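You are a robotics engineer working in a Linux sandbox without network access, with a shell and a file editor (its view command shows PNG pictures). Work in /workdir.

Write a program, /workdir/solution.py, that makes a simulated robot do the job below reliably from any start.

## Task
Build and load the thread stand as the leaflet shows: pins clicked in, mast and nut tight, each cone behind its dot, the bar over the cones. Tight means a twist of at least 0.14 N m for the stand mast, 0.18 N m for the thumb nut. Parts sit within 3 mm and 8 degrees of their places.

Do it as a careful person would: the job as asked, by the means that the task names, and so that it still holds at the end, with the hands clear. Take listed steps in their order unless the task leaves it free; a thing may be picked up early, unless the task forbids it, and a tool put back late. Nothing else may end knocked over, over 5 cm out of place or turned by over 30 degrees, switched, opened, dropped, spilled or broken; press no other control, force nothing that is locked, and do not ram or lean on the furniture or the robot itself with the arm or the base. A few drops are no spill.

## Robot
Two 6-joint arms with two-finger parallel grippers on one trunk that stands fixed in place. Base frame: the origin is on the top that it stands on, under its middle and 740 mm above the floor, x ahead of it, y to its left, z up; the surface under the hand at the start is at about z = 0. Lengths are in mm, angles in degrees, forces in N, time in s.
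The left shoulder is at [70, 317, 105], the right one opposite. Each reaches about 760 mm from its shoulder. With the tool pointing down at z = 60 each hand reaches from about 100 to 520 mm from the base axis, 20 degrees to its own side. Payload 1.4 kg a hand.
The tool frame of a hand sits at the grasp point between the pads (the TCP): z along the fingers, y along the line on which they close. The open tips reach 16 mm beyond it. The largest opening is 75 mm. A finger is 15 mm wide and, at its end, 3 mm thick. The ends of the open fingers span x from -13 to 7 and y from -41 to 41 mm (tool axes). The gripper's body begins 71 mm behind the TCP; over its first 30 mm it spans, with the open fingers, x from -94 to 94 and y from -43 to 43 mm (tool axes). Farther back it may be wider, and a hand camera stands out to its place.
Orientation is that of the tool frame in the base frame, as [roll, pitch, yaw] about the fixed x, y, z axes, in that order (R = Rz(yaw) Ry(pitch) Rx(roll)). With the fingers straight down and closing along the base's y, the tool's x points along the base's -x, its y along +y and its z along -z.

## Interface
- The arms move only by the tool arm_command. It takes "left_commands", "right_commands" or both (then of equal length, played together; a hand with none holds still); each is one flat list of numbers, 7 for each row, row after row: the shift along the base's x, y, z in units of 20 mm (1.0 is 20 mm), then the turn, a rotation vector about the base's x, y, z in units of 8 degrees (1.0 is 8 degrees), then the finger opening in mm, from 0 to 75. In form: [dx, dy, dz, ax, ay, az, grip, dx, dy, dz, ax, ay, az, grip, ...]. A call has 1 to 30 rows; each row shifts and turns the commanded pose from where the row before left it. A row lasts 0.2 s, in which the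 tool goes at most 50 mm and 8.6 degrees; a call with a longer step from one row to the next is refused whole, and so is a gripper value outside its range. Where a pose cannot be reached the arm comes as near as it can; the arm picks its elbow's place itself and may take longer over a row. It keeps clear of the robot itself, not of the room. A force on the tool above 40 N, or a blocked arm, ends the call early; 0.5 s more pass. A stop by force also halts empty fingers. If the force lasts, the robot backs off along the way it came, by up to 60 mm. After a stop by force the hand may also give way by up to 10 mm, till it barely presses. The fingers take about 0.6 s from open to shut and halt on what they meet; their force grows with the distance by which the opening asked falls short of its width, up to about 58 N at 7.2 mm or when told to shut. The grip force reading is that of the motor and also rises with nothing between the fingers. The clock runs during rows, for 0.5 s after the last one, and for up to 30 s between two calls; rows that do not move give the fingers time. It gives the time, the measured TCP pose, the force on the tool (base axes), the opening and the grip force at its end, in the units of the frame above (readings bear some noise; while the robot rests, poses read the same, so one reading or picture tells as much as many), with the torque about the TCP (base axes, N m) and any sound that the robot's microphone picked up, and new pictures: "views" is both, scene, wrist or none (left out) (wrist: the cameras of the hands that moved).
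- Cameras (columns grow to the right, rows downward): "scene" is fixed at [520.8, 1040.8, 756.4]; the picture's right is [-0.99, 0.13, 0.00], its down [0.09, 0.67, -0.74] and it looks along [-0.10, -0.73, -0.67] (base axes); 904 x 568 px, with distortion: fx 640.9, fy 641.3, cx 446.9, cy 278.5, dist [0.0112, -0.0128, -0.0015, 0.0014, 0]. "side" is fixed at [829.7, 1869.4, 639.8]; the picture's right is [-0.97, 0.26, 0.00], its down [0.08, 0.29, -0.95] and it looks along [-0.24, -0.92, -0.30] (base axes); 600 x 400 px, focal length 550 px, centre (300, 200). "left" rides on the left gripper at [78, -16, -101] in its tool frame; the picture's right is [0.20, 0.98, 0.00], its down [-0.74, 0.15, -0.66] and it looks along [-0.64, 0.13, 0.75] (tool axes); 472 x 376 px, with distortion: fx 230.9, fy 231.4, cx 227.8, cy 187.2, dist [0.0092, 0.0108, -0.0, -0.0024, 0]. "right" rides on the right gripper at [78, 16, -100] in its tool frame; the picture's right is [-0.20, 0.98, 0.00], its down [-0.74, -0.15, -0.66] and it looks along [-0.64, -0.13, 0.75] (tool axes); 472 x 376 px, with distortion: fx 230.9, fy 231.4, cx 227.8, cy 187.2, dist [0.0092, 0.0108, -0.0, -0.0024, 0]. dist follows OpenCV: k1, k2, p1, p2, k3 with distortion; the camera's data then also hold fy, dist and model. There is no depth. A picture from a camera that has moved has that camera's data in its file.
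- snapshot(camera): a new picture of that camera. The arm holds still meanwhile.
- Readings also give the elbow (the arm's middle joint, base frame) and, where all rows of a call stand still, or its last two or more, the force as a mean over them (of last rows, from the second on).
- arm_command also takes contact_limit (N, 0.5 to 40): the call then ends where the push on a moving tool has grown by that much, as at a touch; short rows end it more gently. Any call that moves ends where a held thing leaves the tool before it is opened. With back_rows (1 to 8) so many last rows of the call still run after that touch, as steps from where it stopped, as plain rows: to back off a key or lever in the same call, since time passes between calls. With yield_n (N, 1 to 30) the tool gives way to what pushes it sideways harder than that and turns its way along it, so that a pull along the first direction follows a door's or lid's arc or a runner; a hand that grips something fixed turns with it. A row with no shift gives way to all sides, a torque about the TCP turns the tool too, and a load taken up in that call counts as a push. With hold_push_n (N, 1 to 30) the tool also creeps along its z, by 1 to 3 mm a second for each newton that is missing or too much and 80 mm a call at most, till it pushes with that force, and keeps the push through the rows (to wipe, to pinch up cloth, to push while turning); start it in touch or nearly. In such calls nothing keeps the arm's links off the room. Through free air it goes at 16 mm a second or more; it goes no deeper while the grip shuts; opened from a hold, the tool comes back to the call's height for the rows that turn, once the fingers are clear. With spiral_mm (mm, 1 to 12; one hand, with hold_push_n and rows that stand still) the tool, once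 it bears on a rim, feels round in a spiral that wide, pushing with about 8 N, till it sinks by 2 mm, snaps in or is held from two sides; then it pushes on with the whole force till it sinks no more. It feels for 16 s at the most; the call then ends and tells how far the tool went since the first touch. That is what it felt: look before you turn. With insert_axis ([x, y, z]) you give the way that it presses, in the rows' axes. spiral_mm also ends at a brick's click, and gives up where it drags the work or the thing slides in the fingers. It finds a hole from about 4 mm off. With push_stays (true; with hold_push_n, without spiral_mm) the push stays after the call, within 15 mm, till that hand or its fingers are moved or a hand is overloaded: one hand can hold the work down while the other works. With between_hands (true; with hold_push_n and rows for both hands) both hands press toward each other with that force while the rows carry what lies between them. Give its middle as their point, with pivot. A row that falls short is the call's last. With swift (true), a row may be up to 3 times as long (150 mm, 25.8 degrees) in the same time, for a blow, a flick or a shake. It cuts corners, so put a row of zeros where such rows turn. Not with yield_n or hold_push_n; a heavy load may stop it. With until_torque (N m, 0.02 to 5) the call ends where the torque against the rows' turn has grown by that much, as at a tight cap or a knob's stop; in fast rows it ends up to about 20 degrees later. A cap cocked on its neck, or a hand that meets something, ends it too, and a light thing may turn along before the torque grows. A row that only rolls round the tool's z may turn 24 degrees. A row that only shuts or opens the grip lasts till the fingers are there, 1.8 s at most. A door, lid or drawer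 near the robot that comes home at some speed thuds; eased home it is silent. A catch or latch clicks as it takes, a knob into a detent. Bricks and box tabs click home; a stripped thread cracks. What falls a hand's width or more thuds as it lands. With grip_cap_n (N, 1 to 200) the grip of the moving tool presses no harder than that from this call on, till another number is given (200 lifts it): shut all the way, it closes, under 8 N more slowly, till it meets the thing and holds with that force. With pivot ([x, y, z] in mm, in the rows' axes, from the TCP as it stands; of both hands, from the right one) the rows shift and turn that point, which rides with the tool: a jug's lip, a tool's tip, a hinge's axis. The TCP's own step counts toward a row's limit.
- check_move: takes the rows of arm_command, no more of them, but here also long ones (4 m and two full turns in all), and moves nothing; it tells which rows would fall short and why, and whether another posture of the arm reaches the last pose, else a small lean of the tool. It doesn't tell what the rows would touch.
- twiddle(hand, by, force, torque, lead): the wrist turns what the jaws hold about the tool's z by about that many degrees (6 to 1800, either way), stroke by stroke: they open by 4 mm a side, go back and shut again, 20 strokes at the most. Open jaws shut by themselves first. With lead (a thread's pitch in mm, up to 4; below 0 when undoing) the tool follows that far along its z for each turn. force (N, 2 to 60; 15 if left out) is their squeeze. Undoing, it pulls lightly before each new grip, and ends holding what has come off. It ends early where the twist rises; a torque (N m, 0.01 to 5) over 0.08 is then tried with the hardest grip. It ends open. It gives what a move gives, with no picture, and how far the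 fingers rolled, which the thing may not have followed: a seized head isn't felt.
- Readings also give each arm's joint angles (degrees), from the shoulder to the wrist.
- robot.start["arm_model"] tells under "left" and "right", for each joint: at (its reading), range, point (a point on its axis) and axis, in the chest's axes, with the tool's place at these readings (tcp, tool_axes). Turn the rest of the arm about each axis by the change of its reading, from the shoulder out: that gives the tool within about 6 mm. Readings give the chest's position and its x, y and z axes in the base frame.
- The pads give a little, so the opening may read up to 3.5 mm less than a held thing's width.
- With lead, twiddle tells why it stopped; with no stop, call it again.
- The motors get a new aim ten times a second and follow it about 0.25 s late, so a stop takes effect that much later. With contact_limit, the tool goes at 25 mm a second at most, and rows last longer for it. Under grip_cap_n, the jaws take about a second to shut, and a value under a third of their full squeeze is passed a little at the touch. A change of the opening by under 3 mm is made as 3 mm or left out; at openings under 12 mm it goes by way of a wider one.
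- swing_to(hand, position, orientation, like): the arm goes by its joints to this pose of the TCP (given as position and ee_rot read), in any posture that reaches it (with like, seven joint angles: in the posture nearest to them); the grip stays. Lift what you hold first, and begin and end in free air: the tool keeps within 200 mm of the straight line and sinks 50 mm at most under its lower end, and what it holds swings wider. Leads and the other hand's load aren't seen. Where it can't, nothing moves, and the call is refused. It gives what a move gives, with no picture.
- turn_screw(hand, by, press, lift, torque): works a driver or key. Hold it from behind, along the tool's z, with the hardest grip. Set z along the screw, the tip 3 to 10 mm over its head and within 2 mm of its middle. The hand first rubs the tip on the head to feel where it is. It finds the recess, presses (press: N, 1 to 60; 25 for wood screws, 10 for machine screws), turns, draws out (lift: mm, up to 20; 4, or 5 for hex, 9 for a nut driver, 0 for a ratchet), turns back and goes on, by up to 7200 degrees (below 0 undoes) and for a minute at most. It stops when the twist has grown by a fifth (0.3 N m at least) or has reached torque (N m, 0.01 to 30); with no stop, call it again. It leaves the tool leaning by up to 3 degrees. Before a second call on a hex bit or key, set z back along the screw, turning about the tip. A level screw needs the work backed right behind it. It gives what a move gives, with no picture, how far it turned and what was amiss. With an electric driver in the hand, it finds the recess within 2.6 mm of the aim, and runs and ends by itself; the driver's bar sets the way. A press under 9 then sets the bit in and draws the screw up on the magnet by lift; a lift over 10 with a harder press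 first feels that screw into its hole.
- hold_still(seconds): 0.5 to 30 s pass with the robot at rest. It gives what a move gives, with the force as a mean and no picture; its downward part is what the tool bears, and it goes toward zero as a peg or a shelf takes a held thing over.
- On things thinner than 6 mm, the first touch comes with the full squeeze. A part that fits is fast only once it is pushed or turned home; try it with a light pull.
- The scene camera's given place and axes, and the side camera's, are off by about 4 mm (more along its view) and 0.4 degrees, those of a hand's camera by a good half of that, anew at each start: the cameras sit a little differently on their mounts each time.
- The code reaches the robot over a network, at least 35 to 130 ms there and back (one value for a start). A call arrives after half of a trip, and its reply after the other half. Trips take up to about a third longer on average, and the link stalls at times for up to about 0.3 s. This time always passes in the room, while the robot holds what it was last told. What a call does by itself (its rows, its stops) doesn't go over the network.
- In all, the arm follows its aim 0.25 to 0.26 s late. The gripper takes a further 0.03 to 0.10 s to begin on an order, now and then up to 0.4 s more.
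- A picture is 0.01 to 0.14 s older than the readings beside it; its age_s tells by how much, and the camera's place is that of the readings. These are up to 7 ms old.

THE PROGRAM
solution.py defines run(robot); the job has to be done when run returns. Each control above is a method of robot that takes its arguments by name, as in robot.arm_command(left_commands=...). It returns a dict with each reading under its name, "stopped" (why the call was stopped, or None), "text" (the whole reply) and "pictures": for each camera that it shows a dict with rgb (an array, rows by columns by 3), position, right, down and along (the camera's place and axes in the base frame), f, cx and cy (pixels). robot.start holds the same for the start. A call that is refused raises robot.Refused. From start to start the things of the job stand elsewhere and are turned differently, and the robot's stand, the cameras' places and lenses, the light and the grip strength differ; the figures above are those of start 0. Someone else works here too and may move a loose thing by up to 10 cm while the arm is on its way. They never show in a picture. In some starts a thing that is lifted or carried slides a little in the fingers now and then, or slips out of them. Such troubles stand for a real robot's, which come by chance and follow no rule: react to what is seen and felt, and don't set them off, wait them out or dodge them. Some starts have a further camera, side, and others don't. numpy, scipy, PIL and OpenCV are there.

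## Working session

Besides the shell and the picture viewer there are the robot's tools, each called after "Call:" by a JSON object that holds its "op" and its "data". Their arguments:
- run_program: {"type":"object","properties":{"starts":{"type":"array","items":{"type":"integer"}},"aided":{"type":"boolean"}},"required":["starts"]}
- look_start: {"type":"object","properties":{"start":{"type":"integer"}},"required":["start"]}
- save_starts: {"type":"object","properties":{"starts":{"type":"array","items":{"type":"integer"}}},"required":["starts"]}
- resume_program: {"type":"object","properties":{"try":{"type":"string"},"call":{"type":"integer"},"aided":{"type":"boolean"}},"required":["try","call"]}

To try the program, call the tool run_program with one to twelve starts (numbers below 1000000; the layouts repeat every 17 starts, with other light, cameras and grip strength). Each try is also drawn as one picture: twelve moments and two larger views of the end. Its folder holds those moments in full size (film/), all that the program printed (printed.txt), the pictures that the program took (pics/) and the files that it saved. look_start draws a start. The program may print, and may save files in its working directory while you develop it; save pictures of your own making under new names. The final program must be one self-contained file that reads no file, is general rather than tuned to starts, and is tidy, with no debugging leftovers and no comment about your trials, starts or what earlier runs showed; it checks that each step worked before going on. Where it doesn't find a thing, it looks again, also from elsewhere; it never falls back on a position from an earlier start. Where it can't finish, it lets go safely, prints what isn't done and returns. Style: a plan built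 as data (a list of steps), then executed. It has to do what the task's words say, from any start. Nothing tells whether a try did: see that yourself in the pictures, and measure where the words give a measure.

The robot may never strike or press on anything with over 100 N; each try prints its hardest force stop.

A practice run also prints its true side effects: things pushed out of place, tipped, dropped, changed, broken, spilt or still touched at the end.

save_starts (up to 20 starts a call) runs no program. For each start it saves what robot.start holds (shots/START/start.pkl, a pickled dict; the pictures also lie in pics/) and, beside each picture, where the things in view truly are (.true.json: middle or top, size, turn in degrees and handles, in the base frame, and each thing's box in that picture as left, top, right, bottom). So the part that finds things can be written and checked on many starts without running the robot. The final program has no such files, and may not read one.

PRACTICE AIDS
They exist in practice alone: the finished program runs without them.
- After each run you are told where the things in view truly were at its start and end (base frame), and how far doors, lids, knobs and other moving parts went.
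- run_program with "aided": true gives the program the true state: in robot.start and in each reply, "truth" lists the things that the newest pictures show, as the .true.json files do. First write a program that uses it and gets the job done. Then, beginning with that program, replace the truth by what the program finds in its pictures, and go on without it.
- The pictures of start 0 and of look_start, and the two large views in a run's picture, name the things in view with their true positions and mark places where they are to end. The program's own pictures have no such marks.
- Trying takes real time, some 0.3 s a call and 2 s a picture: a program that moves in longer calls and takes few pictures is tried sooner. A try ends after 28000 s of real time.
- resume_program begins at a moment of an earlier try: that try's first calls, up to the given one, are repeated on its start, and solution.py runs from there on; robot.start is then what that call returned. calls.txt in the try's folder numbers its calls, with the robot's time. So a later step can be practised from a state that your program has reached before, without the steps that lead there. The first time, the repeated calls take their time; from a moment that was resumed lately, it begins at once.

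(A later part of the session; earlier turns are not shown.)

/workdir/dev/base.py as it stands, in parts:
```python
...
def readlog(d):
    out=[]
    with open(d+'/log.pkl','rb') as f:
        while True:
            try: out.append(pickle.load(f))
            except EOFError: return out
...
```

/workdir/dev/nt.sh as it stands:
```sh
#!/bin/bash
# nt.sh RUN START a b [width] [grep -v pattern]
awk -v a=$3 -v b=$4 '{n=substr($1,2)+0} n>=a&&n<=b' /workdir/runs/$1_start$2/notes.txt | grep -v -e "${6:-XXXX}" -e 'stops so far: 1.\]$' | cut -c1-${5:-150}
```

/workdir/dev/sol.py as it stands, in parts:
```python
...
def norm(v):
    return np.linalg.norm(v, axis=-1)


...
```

```bash
cd /workdir; for s in 14 16 1 11; do echo == $s; grep -n -e DROPPED -e SEEK -e TROUBLE -e RESULT -e CARRY -e ANEW -e REPLY runs/031_start$s/notes.txt | awk '/CARRY bar/{f=1} f' | cut -c1-200 | head -24; done
```

```text
== 14
936:#815 t1264 CARRY bar 5.35 right 35 270 270 P[438.84 -198.25 194.74][0.03 0.06 105.01]
945:#825 t1281 DROPPED bar 18 25 [408.19 -262.79 241.98]
946:#825 t1281 TROUBLE the bar has slipped out of the fingers
957:#830 t1289 SEEK bar 160 True [396.11 -288.82 5.68] [0.02 -0.00 1.00]
968:#835 t1299 SEEK bar 210 True [398.55 -294.59 15.62] [0.00 -0.01 1.00]
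971:#836 t1299 CARRY bar 5.68 right 35 270 270 P[510.17 26.78 0.00][0.00 0.00 68.61]
981:#848 t1326 TROUBLE there is no clear way for the right arm
982:#851 t1335 TROUBLE there is no clear way for the right arm
983:#854 t1344 TROUBLE there is no clear way for the right arm
984:#857 t1353 TROUBLE there is no clear way for the right arm
985:#860 t1362 TROUBLE there is no clear way for the right arm
986:#863 t1371 TROUBLE there is no clear way for the right arm
987:#865 t1378 RESULT failed the bar at 0 mm along the row there is no clear way for the right arm
991:#876 t1402 CARRY cushion 8.30 right 45 70 10 P[384.68 -199.25 15.90][-0.03 0.05 0.03]
1001:#888 t1423 DROPPED cushion 10 20 [357.23 -72.21 63.60]
1002:#888 t1423 TROUBLE the cushion has slipped out of the fingers
1023:#894 t1432 SEEK cushion 160 True [362.27 9.97 0.51] [-0.16 -0.26 0.95]
1047:#899 t1444 SEEK cushion 210 True [359.83 5.65 0.00] [-0.00 0.00 1.00]
1049:#900 t1444 CARRY cushion 2.15 left 50 330 340 P[384.69 -199.15 15.90][-0.03 0.05 0.10]
1069:#926 t1492 RESULT done the cushion at 0 mm along the row
== 16
990:#746 t1139 CARRY bar 4.36 right 35 270 270 P[439.60 -100.39 194.62][0.03 0.06 120.13]
999:#756 t1154   REPLY arm_command None ['heard: thud']
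1000:#756 t1154 DROPPED bar 18 26 [456.12 -148.19 244.80]
1001:#756 t1154 TROUBLE the bar has slipped out of the fingers
1010:#761 t1162 SEEK bar 160 True [330.98 -221.78 91.37] [0.68 0.13 0.72]
1020:#766 t1171 SEEK bar 210 True [397.33 -198.33 16.56] [0.00 -0.05 1.00]
1030:#770 t1178 SEEK bar 260 True [397.55 -198.53 16.52] [0.01 -0.05 1.00]
1032:#771 t1178 CARRY bar 6.09 right 35 90 270 P[352.60 -375.79 -0.00][-0.00 0.00 111.68]
1042:#783 t1201 TROUBLE there is no clear way for the right arm
1043:#786 t1210 TROUBLE there is no clear way for the right arm
1044:#788 t1217 TROUBLE there is no clear way for the right arm
1045:#791 t1226 TROUBLE there is no clear way for the right arm
1046:#794 t1235 TROUBLE there is no clear way for the right arm
1047:#797 t1244 TROUBLE there is no clear way for the right arm
1048:#799 t1251 RESULT failed the bar at 0 mm along the row there is no clear way for the right arm
1051:#810 t1271 CARRY cushion 6.52 left 45 0 350 P[385.28 -100.51 15.77][-0.03 0.04 0.14]
1061:#822 t1290   REPLY arm_command None ['heard: thud']
1062:#822 t1290 DROPPED cushion 10 23 [413.86 92.87 131.59]
1063:#822 t1290 TROUBLE the cushion has slipped out of the fingers
1086:#828 t1298 SEEK cushion 160 True [472.60 134.11 0.00] [0.00 -0.00 1.00]
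1104:#833 t1307 SEEK cushion 210 True [475.16 135.86 -0.00] [-0.00 0.00 1.00]
1106:#834 t1307 CARRY cushion 6.50 left 45 340 350 P[385.36 -100.52 15.78][-0.03 0.04 0.20]
1127:#858 t1350 RESULT done the cushion at 0 mm along the row
== 1
1039:#671 t1117 CARRY bar 4.02 left 35 90 90 P[234.66 194.97 -0.00][-0.00 0.00 -40.89]
1048:#682 t1137   REPLY arm_command None ['heard: thud']
1049:#682 t1137 DROPPED bar 15 33 [258.93 -101.13 188.53]
1050:#682 t1137 TROUBLE the bar has slipped out of the fingers
1062:#687 t1145 SEEK bar 160 True [238.28 -143.41 0.00] [-0.00 0.00 1.00]
1076:#691 t1152 SEEK bar 210 True [238.26 -141.43 7.05] [-0.05 0.03 1.00]
1079:#692 t1152 CARRY bar 4.38 right 30 270 270 P[439.49 -100.61 194.72][0.01 0.07 120.11]
1114:#737 t1222 RESULT done the bar at 0 mm along the row
1118:#738 t1222 CARRY nut 4.90 right 35 350 30 P[439.55 -100.52 204.73][-0.05 0.03 0.09]
1127:#748 t1239   REPLY arm_command None ['heard: thud']
1128:#748 t1239 DROPPED nut 12 17 [397.78 -79.76 235.33]
1129:#748 t1239 TROUBLE the nut has slipped out of the fingers
1146:#754 t1248 SEEK nut 160 False [397.75 -79.69 235.33] [-0.05 -0.02 1.00]
1163:#757 t1254 SEEK nut 210 False [397.74 -79.70 235.34] [-0.05 -0.02 1.00]
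1182:#760 t1261 SEEK nut 260 True [304.47 -55.17 14.30] [0.97 -0.24 -0.00]
1206:#765 t1273 SEEK nut 310 True [308.11 -56.99 6.43] [0.68 -0.11 0.73]
1208:#766 t1273 CARRY nut 5.56 left 55 0 320 P[439.52 -100.49 204.73][-0.05 0.03 0.09]
1372:#969 t1673 RESULT done the nut at 0 mm along the row
1375:#970 t1673 CARRY cushion 7.49 right 45 60 10 P[384.76 -100.71 15.86][-0.05 0.03 0.11]
1384:#981 t1694 DROPPED cushion 7 17 [304.47 8.05 57.45]
1385:#981 t1694 TROUBLE the cushion has slipped out of the fingers
1400:#987 t1704 SEEK cushion 160 True [176.14 133.78 19.00] [0.93 0.36 0.00]
1419:#991 t1709 SEEK cushion 210 True [176.19 133.82 19.00] [0.94 0.35 0.00]
1422:#992 t1709 CARRY cushion 6.22 left 70 0 0 P[152.28 222.89 19.00][-7.60 89.77 7.60]
== 11
1128:#948 t1493 CARRY bar 4.47 right 35 90 270 P[439.70 -200.25 194.76][0.07 0.07 104.99]
1141:#962 t1513 DROPPED bar 5 29 [297.25 -474.90 133.56]
1142:#962 t1513 TROUBLE the bar has slipped out of the fingers
1156:#967 t1521 SEEK bar 160 True [322.14 -433.82 -0.01] [-0.00 -0.00 1.00]
1171:#972 t1532 SEEK bar 210 True [322.40 -433.87 0.00] [-0.00 -0.00 1.00]
1173:#973 t1532 CARRY bar 4.81 right 35 270 270 P[439.84 -200.08 194.77][0.07 0.08 105.06]
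1207:#1018 t1606 RESULT done the bar at 0 mm along the row
1210:#1019 t1606 CARRY nut 8.46 right 35 30 20 P[440.03 -199.90 204.77][-0.01 0.09 0.08]
1220:#1030 t1624   REPLY arm_command None ['heard: thud']
1221:#1030 t1624 DROPPED nut 14 16 [440.13 -200.25 230.73]
1222:#1030 t1624 TROUBLE the nut has slipped out of the fingers
1243:#1036 t1634 SEEK nut 160 False [440.11 -200.31 230.74] [0.00 -0.00 1.00]
1262:#1039 t1638 SEEK nut 210 True [140.28 -271.14 3.90] [-0.02 0.01 1.00]
1286:#1043 t1646 SEEK nut 260 True [141.70 -273.25 -0.01] [-0.00 0.00 1.00]
1288:#1044 t1646 TROUBLE no arm can bring the nut to its place
1309:#1049 t1660 SEEK nut 160 True [142.08 -273.04 -0.00] [-0.00 0.00 1.00]
1331:#1053 t1666 SEEK nut 210 True [142.17 -272.93 -0.00] [-0.00 0.00 1.00]
1333:#1054 t1666 TROUBLE no arm can bring the nut to its place
1356:#1059 t1679 SEEK nut 160 True [142.16 -273.14 -0.00] [-0.00 0.00 1.00]
1377:#1063 t1685 SEEK nut 210 True [141.95 -273.10 -0.00] [-0.00 0.00 1.00]
1379:#1064 t1685 TROUBLE no arm can bring the nut to its place
1398:#1069 t1698 SEEK nut 160 True [141.83 -272.92 0.10] [-0.01 0.01 1.00]
1420:#1073 t1704 SEEK nut 210 True [141.94 -272.90 -0.01] [-0.00 0.00 1.00]
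1423:#1074 t1704 TROUBLE no arm can bring the nut to its place
```

```bash
cd /workdir; dev/nt.sh 031 14 815 866 170 'settle\|guess' | head -60; sed -n 826,852p runs/031_start14/calls.txt | cut -c1-200; ls runs/031_start14 runs/031_start14/film; cat dev/ov.py | head -40
```

```text
#815 t1264 look scene pla104/1.0 lea218/1.0 rac75/0.8 hol16/0.6 con41/0.9 con14/0.0 con17/0.8 con43/1.0 bar144/0.7 nut26/0.0 cus32/0.9
#815 t1264 REVIEW nut 26 0.04 [277.40 -304.44 -0.00] [277.40 -304.44 -0.00]
#815 t1264 CARRY bar 5.35 right 35 270 270 P[438.84 -198.25 194.74][0.03 0.06 105.01]
#817 t1270 look right bar207/1.0
#819 t1271 look right bar229/0.9
#821 t1272 look right bar243/0.6
#822 t1274 closed bar 21.20 P[0.39 6.96 20.81][107.42 106.81 -33.53]
#824 t1276 look right bar156/1.0
#824 t1276 inhand P[0.01 7.56 19.06][106.63 107.12 -34.23] 21.20 156/0.97
#825 t1281 DROPPED bar 18 25 [408.19 -262.79 241.98]
#825 t1281 TROUBLE the bar has slipped out of the fingers
#829 t1289 look right lea112/1.0 mas45/0.8
#830 t1289 look scene pla167/0.9 lea218/1.0 rac112/0.6 mas46/0.8 hol15/0.7 con43/1.0 con36/0.8 con52/1.0 con60/1.0 nut26/0.3 cus32/0.9
#830 t1289 REVIEW nut 26 0.27 [277.34 -304.50 -0.00] [277.34 -304.50 -0.00]
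#830 t1289 SEEK bar 160 True [396.11 -288.82 5.68] [0.02 -0.00 1.00]
#832 t1296 look left pla82/0.8 lea49/1.0 mas90/0.8 hol14/0.9 con26/0.9 con57/1.0 con43/1.0 nut20/0.1
#834 t1299 look right pla150/0.9 lea90/1.0 mas92/0.9 hol15/0.6 hol14/0.9 hol15/0.6 hol15/0.7 con58/1.0 con61/1.0 con62/0.8 con55/0.9
#835 t1299 look scene pla181/0.9 lea218/1.0 rac226/0.8 mas74/0.8 hol15/0.7 con49/0.9 con48/0.8 con52/1.0 con60/0.9 nut26/0.2 cus32/0.9
#835 t1299 REVIEW nut 26 0.15 [277.24 -304.61 -0.00] [277.24 -304.61 -0.00]
#835 t1299 SEEK bar 210 True [398.55 -294.59 15.62] [0.00 -0.01 1.00]
#836 t1299 look scene pla180/0.9 lea214/1.0 rac226/0.8 mas74/0.8 hol15/0.7 con49/0.9 con47/0.8 con52/1.0 con60/0.9 bar118/0.9 nut22/0.1 cus32/0.9
#836 t1299 REVIEW nut 22 0.14 [277.28 -304.59 -0.00] [277.28 -304.59 -0.00]
#836 t1299 CARRY bar 5.68 right 35 270 270 P[510.17 26.78 0.00][0.00 0.00 68.61]
#839 t1312 look right pla216/0.9 lea48/0.8 mas57/0.9 hol15/0.5 hol21/0.8 hol24/0.8 con67/0.7 con47/0.9 con29/0.3 bar202/1.0 nut33/0.1
#841 t1314 look right pla203/0.8 lea39/0.8 mas53/0.9 hol17/0.6 hol20/0.5 hol27/0.7 con53/0.8 con36/0.9 con26/0.5 bar219/0.9 nut36/0.1
#843 t1315 look right pla195/0.7 lea42/0.9 mas47/1.0 hol17/0.8 hol29/0.7 con54/0.9 con30/0.8 con24/0.5 bar226/0.9 nut38/0.1
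#844 t1317 closed bar 21.00 P[1.24 70.06 18.80][106.89 107.51 -33.14]
#846 t1318 SLID bar 0.57 0.99 -0.65 P[0.10 0.87 -6.12][5.43 -0.03 0.02]
#846 t1318 look right bar126/1.0 pla214/0.8 lea52/0.7 mas70/0.9 hol15/0.9 hol24/0.8 con67/0.8 con20/1.0 con21/0.2 nut18/0.0
#846 t1318 inhand P[-0.21 71.36 18.14][103.73 104.07 -37.95] 21.00 126/0.99
#848 t1326 TROUBLE there is no clear way for the right arm
#851 t1335 TROUBLE there is no clear way for the right arm
#854 t1344 TROUBLE there is no clear way for the right arm
#857 t1353 TROUBLE there is no clear way for the right arm
#860 t1362 TROUBLE there is no clear way for the right arm
#863 t1371 TROUBLE there is no clear way for the right arm
#865 t1378 RESULT failed the bar at 0 mm along the row there is no clear way for the right arm
826 1282.4 s arm_command
827 1284.3 s arm_command
828 1288.9 s hold_still
829 1289.0 s snapshot
830 1289.3 s snapshot
831 1296.3 s arm_command
832 1296.4 s snapshot
833 1298.8 s arm_command
834 1298.8 s snapshot
835 1299.2 s snapshot
836 1304.5 s snapshot
837 1309.5 s arm_command
838 1311.9 s arm_command
839 1312.0 s snapshot
840 1313.6 s arm_command
841 1313.7 s snapshot
842 1315.2 s arm_command
843 1315.3 s snapshot
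844 1316.6 s arm_command
845 1318.2 s arm_command
846 1318.3 s snapshot
847 1323.3 s arm_command
848 1326.0 s arm_command
849 1330.3 s arm_command
850 1332.1 s arm_command
851 1334.7 s arm_command
852 1339.0 s arm_command
runs/031_start14:
belief.pkl
calls.txt
cp182.txt
cp215.txt
cp245.txt
cp278.txt
cp330.txt
cp358.txt
cp386.txt
cp414.txt
cp471.txt
cp651.txt
cp7.txt
cp721.txt
cp771.txt
cp814.txt
cp875.txt
film
film.png
log.pkl
notes.txt
pics
printed.txt
solution.py

runs/031_start14/film:
00_0s.png
01_97s.png
02_186s.png
03_446s.png
04_634s.png
05_726s.png
06_890s.png
07_1098s.png
08_1172s.png
09_1299s.png
10_1402s.png
11_1501s.png
"""ov.py RUN cams a b [cols scale] : pictures with the believed outlines"""
from rp import *
d=sys.argv[1];L=readlog(d);B=[]
with open(d+'/belief.pkl','rb') as f:
    while True:
        try: B.append(pickle.load(f))
        except EOFError: break
a,b=int(sys.argv[3]),int(sys.argv[4]);cols=int(sys.argv[5]) if len(sys.argv)>5 else 3;sc=float(sys.argv[6]) if len(sys.argv)>6 else 1.2
crop=eval(sys.argv[7]) if len(sys.argv)>7 else None
ims=[]
for n,c,T,things in B:
    if c not in sys.argv[2].split(',') or not a<=n<=b: continue
    p=[e for e in L if e[3]==n][-1][2]['pictures'][c];bl=Belief();v=View(p,Frame(bl,None,T,spread()),POLE_BALLS[:1]);v.raw=p['rgb']
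    G=[Thing(bl,k,None,P,spread(),col) for k,col,P in things if k!='easel']
    im=draw(v,G,sc)
    if crop: x0,y0,x1,y1=[int(x*sc) for x in crop];im=im[y0:y1,x0:x1]
    ims.append(lab(im,f'{n}{c[0]}'))
mont(ims,'/workdir/tmp/m.png',cols)
```

```bash
cd /workdir; python3 dev/ov.py runs/031_start14 right 839 846 4 1.0; python3 - <<'E'
import sys; sys.path.insert(0,'dev')
from rp import *
L=readlog('runs/031_start14')
for e in L:
    if 843<=e[3]<=876 and e[0]=='arm_command':
        r=e[2]; print(e[3], np.round(r['right_position']), np.round(r['right_force']), r['stopped'], r['right_finger_gap'], len(list(e[1].values())[-1])//7 if isinstance(list(e[1].values())[-1],list) else e[1], {k:v for k,v in e[1].items() if 'commands' not in k})
E
```

```text
844 [ 328. -288.   48.] [1. 1. 2.] None 21.0 1 {'grip_cap_n': 60}
845 [ 318. -288.   72.] [ 1.  0. -3.] None 21.0 5 {}
847 [ 318. -288.   72.] [ 1. -0. -3.] None 21.0 13 {}
848 [ 318. -288.   72.] [-1.  1. -3.] None 21.0 5 {}
849 [ 318. -288.   72.] [ 0.  0. -3.] None 21.0 1 {}
850 [ 318. -288.   72.] [ 1.  0. -4.] None 21.0 6 {}
851 [ 318. -288.   72.] [-0. -0. -3.] None 21.0 4 {}
852 [ 318. -288.   72.] [ 0.  1. -3.] None 21.0 1 {}
853 [ 318. -288.   72.] [ 0.  1. -3.] None 21.0 7 {}
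854 [ 318. -288.   72.] [ 1.  1. -4.] None 21.0 5 {}
855 [ 318. -288.   72.] [ 1.  1. -4.] None 21.0 1 {}
856 [ 318. -288.   72.] [ 0.  1. -3.] None 21.0 7 {}
857 [ 318. -288.   72.] [ 0.  0. -4.] None 21.0 7 {}
858 [ 318. -288.   72.] [ 0.  1. -3.] None 21.0 1 {}
859 [ 318. -288.   72.] [ 2.  0. -2.] None 21.0 6 {}
860 [ 318. -288.   72.] [ 1.  0. -3.] None 21.0 4 {}
861 [ 318. -288.   72.] [-1.  0. -2.] None 21.0 1 {}
862 [ 318. -288.   72.] [-1.  1. -4.] None 21.0 6 {}
863 [ 318. -288.   72.] [ 0.  1. -3.] None 21.0 4 {}
864 [ 318. -288.   72.] [-0.  0. -3.] None 21.0 1 {}
865 [ 318. -288.   72.] [ 1.  0. -4.] None 21.0 4 {}
866 [ 318. -288.   72.] [ 0.  1. -4.] None 21.0 8 {}
867 [ 318. -288.   72.] [-0.  0.  1.] None 21.0 2 {}
868 [ 319. -286.   74.] [-1. -1. -4.] None 21.0 3 {}
869 [ 319. -286.   74.] [-0. -1. -3.] None 21.0 8 {}
870 [ 326. -286.   64.] [-0.  0.  2.] None 21.0 3 {'contact_limit': 12}
871 [ 332. -287.   55.] [-2. -0.  2.] None 21.0 2 {'contact_limit': 12}
872 [ 333. -287.   56.] [ 2. -0.  1.] None 21.0 2 {}
873 [ 334. -287.   57.] [1. 0. 0.] None 41.0 1 {}
874 [ 340. -288.  103.] [ 1. -1. -2.] None 41.0 5 {}
875 [ 265. -371.  336.] [1. 1. 2.] None 41.0 10 {}
```

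View /workdir/tmp/m.png

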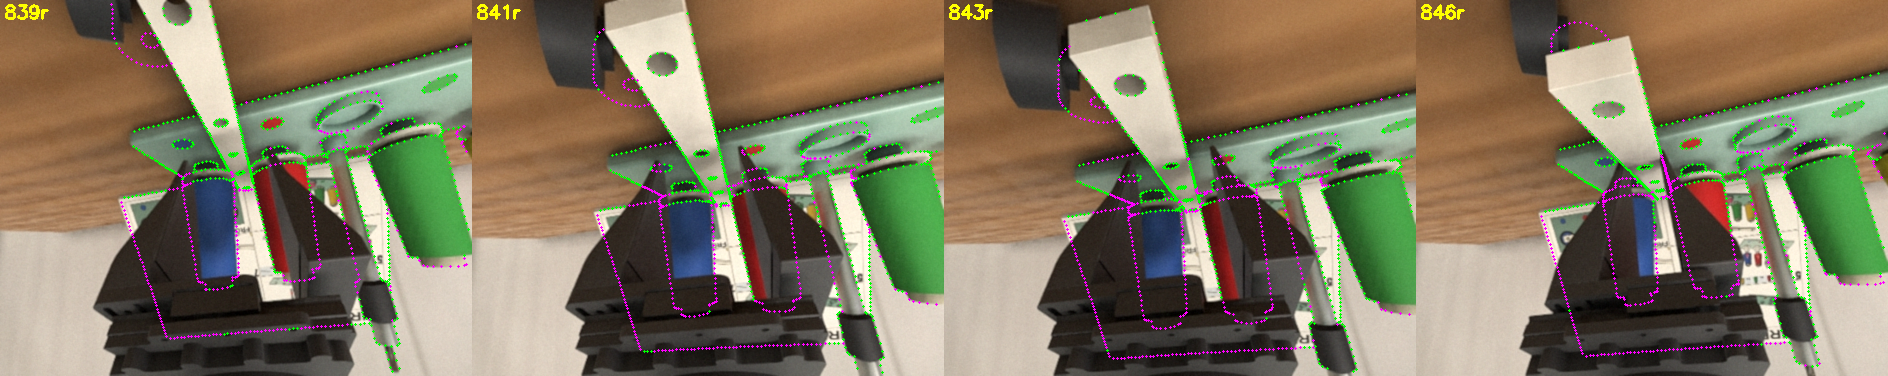

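```bash
cd /workdir; cat > tmp/stops.py <<'E'
import sys; sys.path.insert(0,'dev')
from rp import *
for d in sys.argv[1:]:
    L=readlog(d)
    for e in L:
        if e[0]=='arm_command' and e[2].get('stopped') and 'left the tool' not in e[2]['stopped']:
            r=e[2]; side='right' if 'right_commands' in e[1] else 'left'
            print(d, e[3], side, np.round(r[side+'_position']), np.round(r[side+'_force']), r['stopped'][:150])
E
python3 tmp/stops.py runs/031_start{14,16,11}; cat runs/031_start14/printed.txt | tail -5 | cut -c1-300; grep -n -e RESULT -e DROPPED -e TROUBLE runs/031_start14/notes.txt | cut -c1-150 | head -40
```

```text
runs/031_start14 695 right [ 441. -255.  116.] [4. 1. 4.] stopped in row 3 (right hand): the force on the tool passed its limit at 84 N (the readings are from after the stop); the commanded pose is now the me
runs/031_start16 305 right [ 340. -188.   18.] [0. 1. 3.] stopped in row 1 (right hand): the force on the tool passed its limit at 83 N (the readings are from after the stop); the commanded pose is now the me
runs/031_start11 535 right [ 437. -336.   67.] [0. 0. 6.] stopped in row 2 (right hand): the force on the tool passed its limit at 47 N (the readings are from after the stop); the commanded pose is now the me
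runs/031_start11 586 right [ 438. -335.   69.] [3. 0. 5.] stopped in row 2 (right hand): the force on the tool passed its limit at 50 N (the readings are from after the stop); the commanded pose is now the me
failed the bar at 0 mm along the row there is no clear way for the right arm
15:#19 t38 DROPPED mast 4 8 [416.44 -172.01 55.25]
16:#19 t38 TROUBLE the mast has slipped out of the fingers
197:#182 t369 RESULT done the mast at 0 mm along the row
228:#215 t410 RESULT done the pin at 135 mm along the row
257:#245 t446 RESULT done the pin at 58 mm along the row
288:#278 t488 RESULT done the pin at -58 mm along the row
301:#289 t504 DROPPED pin 9 22 [378.48 -141.14 127.65]
302:#289 t504 TROUBLE the pin has slipped out of the fingers
360:#330 t564 RESULT done the pin at -135 mm along the row
387:#358 t602 RESULT done the holder at 135 mm along the row
413:#386 t640 RESULT done the holder at 58 mm along the row
439:#414 t682 RESULT done the holder at -58 mm along the row
453:#427 t700 DROPPED holder 8 23 [528.64 -94.88 188.07]
454:#427 t700 TROUBLE the holder has slipped out of the fingers
549:#471 t775 RESULT done the holder at -135 mm along the row
561:#482 t795 DROPPED green cone 26 35 [349.66 -107.94 101.56]
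562:#482 t795 TROUBLE the green cone has slipped out of the fingers
647:#544 t910 TROUBLE the left arm does not reach that far
667:#567 t939 TROUBLE the left arm cannot reach along its line
668:#569 t942 TROUBLE the left arm does not reach that far
744:#651 t1041 RESULT done the cone at 58 mm along the row
787:#695 t1101 TROUBLE the right arm fell short (stopped in row 3 (right hand): the force on the tool passed its limit at 84 N (the readings are from 
809:#721 t1133 RESULT done the cone at -58 mm along the row
823:#732 t1149 DROPPED yellow cone 12 20 [494.11 -140.66 150.44]
824:#732 t1149 TROUBLE the yellow cone has slipped out of the fingers
886:#771 t1214 RESULT done the cone at 135 mm along the row
932:#814 t1264 RESULT done the cone at -135 mm along the row
945:#825 t1281 DROPPED bar 18 25 [408.19 -262.79 241.98]
946:#825 t1281 TROUBLE the bar has slipped out of the fingers
981:#848 t1326 TROUBLE there is no clear way for the right arm
982:#851 t1335 TROUBLE there is no clear way for the right arm
983:#854 t1344 TROUBLE there is no clear way for the right arm
984:#857 t1353 TROUBLE there is no clear way for the right arm
985:#860 t1362 TROUBLE there is no clear way for the right arm
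986:#863 t1371 TROUBLE there is no clear way for the right arm
987:#865 t1378 RESULT failed the bar at 0 mm along the row there is no clear way for the right arm
1001:#888 t1423 DROPPED cushion 10 20 [357.23 -72.21 63.60]
1002:#888 t1423 TROUBLE the cushion has slipped out of the fingers
1069:#926 t1492 RESULT done the cushion at 0 mm along the row
```

```bash
cd /workdir; dev/nt.sh 031 14 652 722 190 'settle\|guess\|look' | head -50; echo; dev/nt.sh 031 16 280 310 190 'guess\|look' | tail -22;  echo; dev/nt.sh 031 11 525 537 190 'guess\|look' | tail -12
```

```text
#652 t1041 REVIEW nut 26 0.04 [277.74 -304.44 -0.00] [277.74 -304.44 -0.00]
#652 t1041 CARRY red cone 3.50 right 15 320 310 P[438.76 -256.91 33.77][-0.03 0.06 -0.01]
#661 t1057 closed red cone 43.60 P[-1.10 0.90 84.87][56.32 156.09 -7.70]
#663 t1059 inhand P[-1.48 1.29 84.15][56.13 156.02 -8.13] 43.60 95/0.92
#665 t1064 inhand P[-1.38 1.24 84.05][56.15 156.06 -8.16] 43.60 83/0.93
#667 t1066 inhand P[-1.37 1.23 84.05][56.18 156.07 -8.19] 43.60 87/0.93
#673 t1074 inhand P[-1.38 1.25 84.09][56.20 156.06 -8.20] 43.60 95/0.93
#673 t1074 probe cone (0, 0) [-0.94 -1.66 6.37] [-5.13 -6.24 -9.64] [-4.98 -5.98 -10.19] 2.20
#674 t1076 lower [-6.12 -1.09 41.50] [3.90 1.00 0.20]
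#675 t1077 lower [-8.37 -0.03 36.07] [4.70 0.70 3.80]
#676 t1077 inhand P[-1.40 1.26 84.05][56.23 156.06 -8.19] 43.60 95/0.93
#676 t1077 centre [-8.06 -0.30 36.00]
#679 t1082 lower [-8.09 -1.29 33.14] [-4.80 -0.20 8.30]
#680 t1082 inhand P[-1.41 1.27 84.03][56.25 156.07 -8.18] 43.60 95/0.91
#680 t1082 centre [-7.73 -0.19 35.44]
#683 t1087 lower [-7.32 -1.92 32.11] [-6.40 -0.40 12.80]
#684 t1087 inhand P[-1.41 1.28 84.02][56.26 156.07 -8.18] 43.60 95/0.91
#684 t1087 centre [-7.34 -0.33 35.54]
#687 t1092 lower [-6.85 -1.32 31.24] [-7.20 0.90 17.00]
#688 t1092 inhand P[-1.42 1.28 84.08][56.28 156.09 -8.17] 43.60 95/0.91
#688 t1092 centre [-6.88 -0.34 34.93]
#691 t1096 lower [-6.55 -0.32 27.11] [-8.20 -1.10 22.40]
#692 t1096 inhand P[-1.41 1.28 84.06][56.30 156.11 -8.18] 43.60 95/0.91
#692 t1096 centre [-6.35 -0.57 33.75]
#695 t1101   REPLY arm_command stopped in row 3 (right hand): the force on the tool passed its limit at 84 N (the readings are from after the stop); the commanded pose is now the measured on
#695 t1101 TROUBLE the right arm fell short (stopped in row 3 (right hand): the force on the tool passed its limit at 84 N (the readings are from after the stop); the commanded pose is now t
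#699 t1106 inhand P[-1.41 1.28 84.07][56.30 156.11 -8.18] 44.60 88/0.20
#701 t1108 inhand P[-1.41 1.28 84.07][56.31 156.11 -8.18] 44.60 92/0.25
#707 t1117 inhand P[-1.42 1.29 84.81][56.31 156.11 -8.16] 43.60 94/0.78
#707 t1117 probe cone (0, 0) [-0.30 0.29 5.74] [-0.91 -0.35 -9.87] [-0.67 -0.07 -11.48] 0.90
#708 t1119 lower [-2.25 -1.52 40.66] [3.80 0.50 1.30]
#709 t1121 lower [-1.98 0.36 28.01] [4.00 0.90 0.00]
#710 t1122 lower [-1.51 -0.53 15.11] [5.70 1.00 0.10]
#711 t1123 lower [-1.90 -0.12 3.10] [4.60 1.90 0.80]
#712 t1124 lower [-1.69 0.61 -0.35] [3.60 1.30 4.60]
#713 t1124 inhand P[-1.43 1.29 84.69][56.33 156.12 -8.12] 43.60 94/0.89
#713 t1124 centre [-1.69 0.94 0.18]
#716 t1128 lower [-0.61 -0.35 -0.08] [3.00 1.30 4.40]
#717 t1128 inhand P[-1.44 1.29 84.61][56.34 156.12 -8.09] 43.60 94/0.87
#717 t1128 centre [-0.63 0.52 0.25]
#721 t1133 MOUNTED red cone P[16.50 -58.65 33.52][0.11 0.06 0.00] 91 0.96
#721 t1133 RESULT done the cone at -58 mm along the row
#721 t1133 CHECKPOINT 721
#722 t1133 REVIEW nut 26 0.04 [277.53 -304.30 -0.00] [277.53 -304.30 -0.00]
#722 t1133 CARRY yellow cone 6.09 right 20 340 30 P[438.55 -63.40 33.68][-0.02 0.05 0.03]

#284 t479 SEEK pin 160 False [381.92 -169.61 69.14] [0.02 0.01 1.00]
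#287 t485 REVIEW nut 22 0.00 [303.11 -34.16 -0.05] [303.11 -34.16 -0.05]
#287 t485 SEEK pin 210 True [329.26 -153.41 6.00] [0.27 -0.96 -0.00]
#292 t497 SEEK pin 260 True [329.64 -153.49 6.00] [0.27 -0.96 -0.00]
#293 t497 CARRY pin 2.95 right -95 180 180 P[286.04 -246.66 6.00][-81.81 60.22 81.81]
#296 t516   settle [0.98 -2.41 1.08] 0.56
#300 t519   settle [0.21 -0.10 -13.89] 1.21
#301 t520   settle [0.44 -0.11 -13.27] 1.13
#302 t521   settle [0.78 0.06 -12.64] 1.29
#303 t522   settle [0.88 0.03 -12.30] 1.15
#304 t522   settle [0.88 0.17 -12.07] 1.14
#305 t523   REPLY arm_command stopped in row 1 (right hand): the force on the tool passed its limit at 83 N (the readings are from after the stop); the commanded pose is now the measured one
#305 t523 TROUBLE the right arm fell short (stopped in row 1 (right hand): the force on the tool passed its limit at 83 N (the readings are from after the stop); the commanded pose is now th
#308 t526 CARRY pin 0.46 right -95 180 180 P[316.92 -149.16 6.00][-124.77 5.33 124.77]
#310 t532   settle [-5.26 -5.62 0.03] 1.58

#525 t882 click [2.90 -0.10 11.30] [2.22 -2.62 -2.85]
#526 t883 click [-0.40 -0.20 12.20] [2.22 -1.84 -3.25]
#527 t884 click [0.30 -0.60 16.40] [2.00 -1.65 -3.55]
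#528 t886 click [-1.10 -1.20 16.50] [1.19 -1.92 -3.96]
#529 t886 click [-1.20 -0.90 18.60] [0.67 -1.61 -4.46]
#530 t888 click [-0.20 0.30 22.00] [0.16 -1.89 -5.06]
#531 t889 click [1.90 0.20 26.10] [-0.97 -2.46 -6.65]
#532 t890 click [0.10 -0.70 26.30] [-2.47 -1.42 -9.74]
#533 t891 click [-1.00 0.70 28.30] [-3.00 -1.99 -11.13]
#534 t892 click [0.40 -0.20 30.20] [-2.79 -1.50 -11.43]
#535 t893   REPLY arm_command stopped in row 2 (right hand): the force on the tool passed its limit at 47 N (the readings are from after the stop); the commanded pose is now the measured one
#536 t894 TROUBLE the pin did not click
```

```bash
cd /workdir; cat dev/src/50_world.py | sed -n 1,150p; python3 - <<'E'
import sys; sys.path.insert(0,'dev')
from rp import *
for d,a,b in (('runs/031_start14',674,697),('runs/031_start16',296,307)):
  L=readlog(d)
  for e in L:
    if a<=e[3]<=b and e[0]=='arm_command':
        r=e[2]; c=np.array(e[1]['right_commands']).reshape(-1,7); print(e[3], np.round(r['right_position'],1), np.round(r['right_force']), r['right_finger_gap'], len(c), np.round(c[:,:3].sum(0)*20,1))
E
```

```text
# ---------------------------------------------------------------- the robot and its surroundings

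LOOSE = [("holder", None)] * 4 + [("cone", c) for c in THREAD_COLOURS] \
    + [("bar", None), ("nut", None), ("cushion", None)]
IN_RACK = [("mast", pose((0, RACK_MAST, RACK_FLOOR)), spread(0.6, 0.1, 0.7))] \
    + [("pin", pose((0, y, RACK_FLOOR)), spread(0.5, 0.1, 1)) for y in RACK_PINS]
LEAFLET_ON_EASEL = pose((-55, 0, 136), rot((0, -60 * DEG, 0)))
SLIDES = (0, 6, 12, 18, 24)  # how far down a thing may have slid in the fingers


class Arm:
    """An arm's read joint angles (q), those it was told (aim), and where its tool truly is."""

    def __init__(self, belief, side, start):
        self.side, self.held, self.grip, self.parked = side, None, OPEN, False
        self.spin = 0.0  # from which side of the held thing the hand reaches
        self.pinch = 0.0  # how far above its foot the held thing was taken
        self.width = 0.0  # of the held thing at that place
        self.refuge = None  # the pose in free air from which the hand went to its work
        self.shunned = np.zeros((0, 6))  # postures in which the robot would go no farther
        self.joints = Joints(belief, side)
        self.read(start)
        self.tool = Frame(belief, self.joints, pose(), spread(1, 1, 0.3, 0.3))
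        mount = inv(self.joints.pose()) @ camera_pose(start["pictures"][side])
        self.camera = Frame(belief, self.tool, mount, spread(2, 3.5, 0.25, 0.25))
        self.aim = self.q.copy()
        self.lag, self.way, self.doubt = FRICTION_LAG.copy(), np.zeros(6), 1.0

    def angles_in(self, reply):
        R = Rotation.from_euler("xyz", reply[f"{self.side}_ee_rot"], degrees=True).as_matrix()
        q = inverse(self.side, pose(reply[f"{self.side}_position"], R))[0]
        coarse = np.delete(reply[f"{self.side}_joint angles"], 2)
        return q if np.abs(q - coarse).max() < 1.5 else coarse

    def read(self, reply):
        self.q, self.gap = self.angles_in(reply), reply[f"{self.side}_finger_gap"]
        self.force = np.array(reply[f"{self.side}_force"])
        self.torque = np.array(reply[f"{self.side}_torque"])
        self.joints.update(self.q)

    def angles_for(self, T):
        """The readings at which the tool truly is at these poses."""
        T = inv(self.joints.base.value) @ T @ inv(self.tool.value)
        return inverse(self.side, T) - self.joints.error()

    def tool_at(self, q):
        T = forward(self.side, q + self.joints.error())[0]
        return self.joints.base.value @ T @ self.tool.value

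    def give(self, q, push):
        """How far the joints give way when the TCP presses down with a force."""
        T, points, axes = (a[0] for a in forward(self.side, q + self.joints.error()))
        return push * np.cross(T[:3, 3] - points, axes)[:, 2] / 1000 / STIFFNESS

    def learn(self, miss, way, moved):
        """Adapt to the sag and friction that made the joints miss their goal; the more so, the
        farther they have moved."""
        self.doubt += 0.06 + min(moved / 25, 1)
        self.doubt /= self.doubt + 1
        self.aim = self.aim - self.doubt * miss * np.abs(way)
        self.lag = np.clip(self.lag + 0.07 * miss * way, 0.6 * FRICTION_LAG, 1.8 * FRICTION_LAG)

    def balls_at(self, q, hand):
        """The given balls of the hand followed by those of the links, for rows of readings."""
        T, points, axes = forward(self.side, q + self.joints.error())
        T = self.joints.base.value @ T @ self.tool.value
        points += (carry(self.joints.base.value, points) - points) * np.c_[[0, 0, 0.5, 1, 1, 1]]
        centres = hand[:, :3] @ T[:, :3, :3].transpose(0, 2, 1) + T[:, None, :3, 3]
        radii = np.broadcast_to(hand[:, 3:], (len(T), len(hand), 1))
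        return np.concatenate([np.dstack([centres, radii]), link_balls(points, axes, self.side)], 1)

    def balls(self):
        return np.vstack([self.balls_at(self.q, hand_balls(self.side, self.gap))[0],
                          foot_balls(self.side)])

    def sweep(self, goal):
        """Points of the arm on the straight way to a posture."""
        balls = self.balls_at(np.linspace(self.q, goal, 4), hand_balls(self.side, OPEN)[::-6])
        return balls[..., :3].reshape(-1, 3)

    def distance(self, q, other):
        """How near to the other arm this one is in a posture."""
        mine, theirs = self.balls_at(q, hand_balls(self.side, OPEN))[0], other.balls()
        return (cdist(mine[:, :3], theirs[:, :3]) - mine[:, 3:] - theirs[:, 3]).min()

    def slide(self):
        """How far the held thing has slid down in the fingers."""
        return inv(self.held.value)[2, 3] - self.pinch


class World:
    """Keeps track of the robot and the things from readings and pictures."""

    def __init__(self, robot):
        self.robot, self.belief, self.sounds, start = robot, Belief(), "", robot.start
        self.arms = {side: Arm(self.belief, side, start) for side in SIGN}
        self.table = Frame(self.belief, None, pose(), spread(12, yaw=0.6))
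        self.scene = Frame(self.belief, self.table, camera_pose(start["pictures"]["scene"]),
                           spread(4, 7, 0.4, 0.4))
        self.gains = {name: np.ones(3) for name in start["pictures"]}
        self.things, self.plate, self.rack, self.dots, self.lost = [], None, None, None, None
        for side, arm in self.arms.items():
            view = self.view(side, start["pictures"][side])
            fit(self.belief, view, [Fingers(arm.tool, arm.gap)], [])

    def call(self, control, **arguments):
        try:
            reply = getattr(self.robot, control)(**arguments)
        except self.robot.Refused as refusal:
            raise Trouble(f"the robot refused a call ({refusal})") from refusal
        self.sounds += str(reply.get("heard", ""))
        if "left_position" in reply:
            for arm in self.arms.values():
                arm.read(reply)
        return reply

    def other(self, arm):
        return self.arms["left" if arm.side == "right" else "right"]

    def all(self, kind, colour=None):
        return [t for t in self.things if t.kind == kind and t.colour == colour]

    def add(self, kind, parent, value, sigma, colour=None):
        self.things.append(Thing(self.belief, kind, parent, value, sigma, colour))
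        return self.things[-1]

    def view(self, name, picture):
        arm = self.arms.get(name)
        balls = np.vstack([POLE_BALLS] + [a.balls() for a in self.arms.values() if a is not arm])
        view = View(picture, arm.camera if arm else self.scene, balls)
        if arm:
            view.covered = view.silhouette(carry(arm.tool.pose(), piece)
                                           for piece in hand_outlines(name, arm.gap))
        self.gains[name] = view.balance(self.gains[name])
        return view

    def look(self, name):
        """Take a picture and learn from it; view.support tells how well each thing fitted."""
        view = self.view(name, self.call("snapshot", camera=name)["pictures"][name])
        arm = self.arms.get(name)
        if arm and arm.held:
            self.follow_slide(view, arm)
        for thing in self.things:
            if thing.parent is self.table:
                self.belief.loosen(thing.index, spread(0.1, yaw=0.03))
        group = [t for t in self.things if t.plainness and t is not self.lost and t not in view.support]
        count, share = overall(self.match(view, group, 0.4))
        if arm:
            if count >= 80 and share < 0.4:
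                self.reconsider(view, group, arm.joints, 3 * np.tile(Joints.PLAY, 2), 0.2)
674 [ 436.9 -254.5  164.6] [4. 1. 0.] 43.6 3 [  1.4  -3.2 -12.4]
675 [ 434.1 -253.2  159.1] [5. 1. 4.] 43.6 3 [ -0.2   2.8 -12.9]
677 [ 431.6 -254.6  156.6] [-1. -0. 14.] 43.6 3 [  0.8  -0.4 -27.5]
678 [ 430.3 -253.6  156.2] [-3. -0. 14.] 43.6 4 [-0.   0.8 -4.2]
679 [ 432.5 -254.7  156.5] [-5. -0.  8.] 43.6 5 [-0.7 -3.5  7.4]
681 [ 432.  -255.3  154.9] [-3. -0. 18.] 43.6 3 [  1.6   0.6 -19. ]
682 [ 430.6 -254.1  154.9] [-4. -0. 20.] 43.6 3 [ 0.1  1.5 -2.7]
683 [ 433.3 -256.2  155.4] [-6. -0. 13.] 43.6 5 [ 0.2 -3.2 10. ]
685 [ 431.7 -256.4  154. ] [-4.  1. 23.] 43.6 3 [  2.1  -0.3 -20.3]
686 [ 431.2 -254.7  153.8] [-5. -1. 25.] 43.6 3 [0.7 1.9 0.1]
687 [ 433.8 -256.2  154.4] [-7.  1. 17.] 43.6 5 [ 0.6 -2.8 10. ]
689 [ 432.5 -256.3  148.7] [-6.  1. 26.] 43.6 3 [  1.    0.  -20.8]
690 [ 431.9 -255.5  148. ] [-5.  0. 26.] 43.6 3 [ 0.5  2.  -0.5]
691 [ 434.6 -255.5  149.9] [-8. -1. 22.] 43.6 3 [ 9.4 -0.4  7.2]
693 [ 431.8 -256.6  145.3] [-8. -2. 29.] 43.8 3 [ -8.3  -1.  -21.3]
694 [ 430.8 -256.3  144.5] [-6. -1. 32.] 44.0 3 [ 0.5  2.1 -0.2]
695 [ 441.2 -254.8  116.4] [4. 1. 4.] 44.6 4 [10.3  2.   8.4]
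696 [ 441.2 -254.9  116.5] [ 2. -2.  3.] 44.6 1 [0. 0. 0.]
697 [ 455.8 -255.2  203.2] [-4. -0. -4.] 44.6 11 [12.2 -1.  88.5]
297 [ 342.5 -187.    32.3] [1. 4. 6.] 27.9 3 [ -0.1  -1.8 -21.5]
299 [ 342.2 -186.8   31.3] [-1.  4. 13.] 27.7 2 [ -0.8   1.3 -13.3]
301 [ 342.  -186.7   30.8] [-3.  3. 17.] 27.7 2 [-1.9 -1.2 -6.7]
302 [ 341.7 -186.7   30.4] [-4.  4. 20.] 27.6 2 [-1.2 -0.9 -5.5]
303 [ 341.6 -186.6   30.1] [-5.  4. 20.] 27.6 1 [-0.4 -0.3 -4.5]
304 [ 341.6 -186.7   29.9] [-7.  5. 25.] 27.5 1 [-0.4 -0.4 -4.4]
305 [ 340.  -188.5   17.9] [0. 1. 3.] 28.0 1 [-0.2 -0.2 -3.8]
306 [ 340.1 -188.3   17.9] [-0.  0.  3.] 28.0 1 [0. 0. 0.]
307 [ 340.5 -187.9   52.2] [-2. -2. -2.] 28.0 4 [ 2.6  3.  42.2]
```

```bash
cd /workdir; cat > tmp/t90.py <<'E'
import sys,glob,collections; sys.path.insert(0,'dev')
from rp import *
H=collections.defaultdict(list)
for d in sorted(glob.glob('runs/02[678]_start*')):
    L=readlog(d)
    N=collections.defaultdict(list)
    for l in open(d+'/notes.txt'):
        w=l.split()
        if l[0]=='#' and len(w)>2 and w[2] not in('look','REVIEW','inhand','SLID'): N[int(w[0][1:])].append(w[2])
    for e in L:
        if e[0]!='arm_command': continue
        r=e[2]; side='right' if 'right_commands' in e[1] else 'left'
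        f=np.array(r[side+'_force'])
        nxt=next((N[k][0] for k in range(e[3],e[3]+12) if N.get(k)),'-')
        H[nxt].append((np.linalg.norm(f),f[2],d[5:],e[3]))
for k,v in H.items():
    a=np.array([x[0] for x in v]); 
    print(k,len(v),np.round(np.percentile(a,[50,90,99,100]),1),[(x[2],x[3],round(x[0])) for x in sorted(v)[-3:]])
E
OMP_NUM_THREADS=1 python3 tmp/t90.py; cat dev/rp.py | head -30
```

```text
CHECKPOINT 152 [2.4 3.8 5.  5.7] [('028_start85', 6, 5), ('026_start47', 2, 5), ('028_start66', 2, 6)]
settle 5531 [ 3.6  7.1  9.5 11.5] [('026_start39', 290, 11), ('026_start47', 28, 11), ('026_start52', 32, 12)]
closed 1937 [ 2.1  4.8  7.5 12.2] [('026_start42', 928, 9), ('028_start64', 524, 9), ('028_start67', 699, 12)]
probe 3489 [ 4.2  7.2  9.7 11.6] [('027_start59', 448, 11), ('028_start70', 267, 11), ('026_start52', 280, 12)]
lower 2478 [ 3.8  6.8  8.8 11.6] [('026_start35', 317, 11), ('026_start43', 562, 11), ('028_start68', 759, 12)]
stroke 1503 [ 4.6  6.9  8.9 11. ] [('027_start57', 28, 10), ('028_start74', 30, 10), ('026_start47', 27, 11)]
MOUNTED 1808 [ 2.6  6.1  9.2 11. ] [('028_start85', 124, 10), ('026_start39', 161, 11), ('028_start71', 355, 11)]
click 703 [10.4 16.5 23.4 33.4] [('028_start74', 213, 30), ('028_start74', 214, 33), ('028_start74', 215, 33)]
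REPLY 166 [16.4 21.1 26.1 36.4] [('026_start42', 255, 26), ('027_start57', 202, 27), ('028_start74', 216, 36)]
- 234 [2.8 5.5 8.4 9.1] [('026_start43', 114, 8), ('028_start69', 581, 9), ('028_start64', 481, 9)]
TROUBLE 50 [2.5 4.7 5.8 6.2] [('026_start42', 712, 5), ('026_start39', 446, 5), ('028_start67', 684, 6)]
FOUND 74 [1.9 4.4 7.6 8.3] [('027_start62', 304, 7), ('027_start53', 456, 7), ('026_start39', 285, 8)]
CARRY 123 [2.2 5.3 6.7 7.4] [('027_start61', 365, 7), ('027_start53', 370, 7), ('028_start85', 492, 7)]
skew 368 [3.7 5.3 6.8 7.2] [('027_start54', 500, 7), ('027_start62', 498, 7), ('028_start74', 599, 7)]
AUDIT 33 [4.9 7.2 8.  8.1] [('026_start41', 748, 7), ('027_start58', 735, 8), ('026_start42', 1088, 8)]
RECONSIDERED 36 [4.1 7.3 9.  9.5] [('027_start57', 786, 8), ('028_start65', 255, 8), ('027_start59', 301, 10)]
GIVING 2 [1.6 2.3 2.4 2.5] [('026_start43', 776, 1), ('026_start43', 777, 2)]
ANEW 5 [1.4 2.5 2.5 2.6] [('028_start85', 798, 1), ('028_start68', 751, 2), ('028_start85', 800, 3)]
import sys;sys.path.insert(0,'/workdir/dev')
from vt import *
class R: pass
def world_of(L,cls=World):
    r=R();r.start=L[0][2];return cls(r)
def feed(w,e):
    if 'left_position' in e[2]:
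        for a in w.arms.values(): a.read(e[2])
def tonepic(v):
    pal=np.array([(128,95,65),(110,110,110),(255,255,255),(0,0,0),(130,200,180),(255,100,170),(230,200,0),(0,160,0),(200,0,0),(0,0,220)],np.uint8)
    im=pal[v.tones()];im[v.hidden()>0]//=2;im[v.hidden()>0,2]+=90;return im
def aims(L):
    """yield (i, side, aim q, read q, joint torque) from a log, tracking the commanded pose"""
    w=world_of(L);C={s:forward(s,w.arms[s].q)[0][0] for s in SIGN}
    for i,e in enumerate(L[1:],1):
        if 'left_position' not in e[2]: continue
        feed(w,e)
        for s in SIGN:
            rows=e[1].get(s+'_commands')
            if rows is None: continue
            for r in np.reshape(rows,(-1,7)): C[s]=pose(C[s][:3,3]+20*r[:3],rot(r[3:6]*8*DEG)@C[s][:3,:3])
            a=w.arms[s];T,P,A=[x[0] for x in forward(s,a.q)]
            tau=np.cross(A,T[:3,3]-P)@a.force/1000+A@a.torque
            if e[2]['stopped'] or 'out of reach' in e[2]['text']: C[s]=T;continue
            yield i,s,inverse(s,C[s])[0],a.q,tau
import sol as _sol
def load_cp(path):
    import base64,zlib,io
    _sol.LOG=None
    return _sol._U(io.BytesIO(zlib.decompress(base64.b64decode(open(path).read())))).load()
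```

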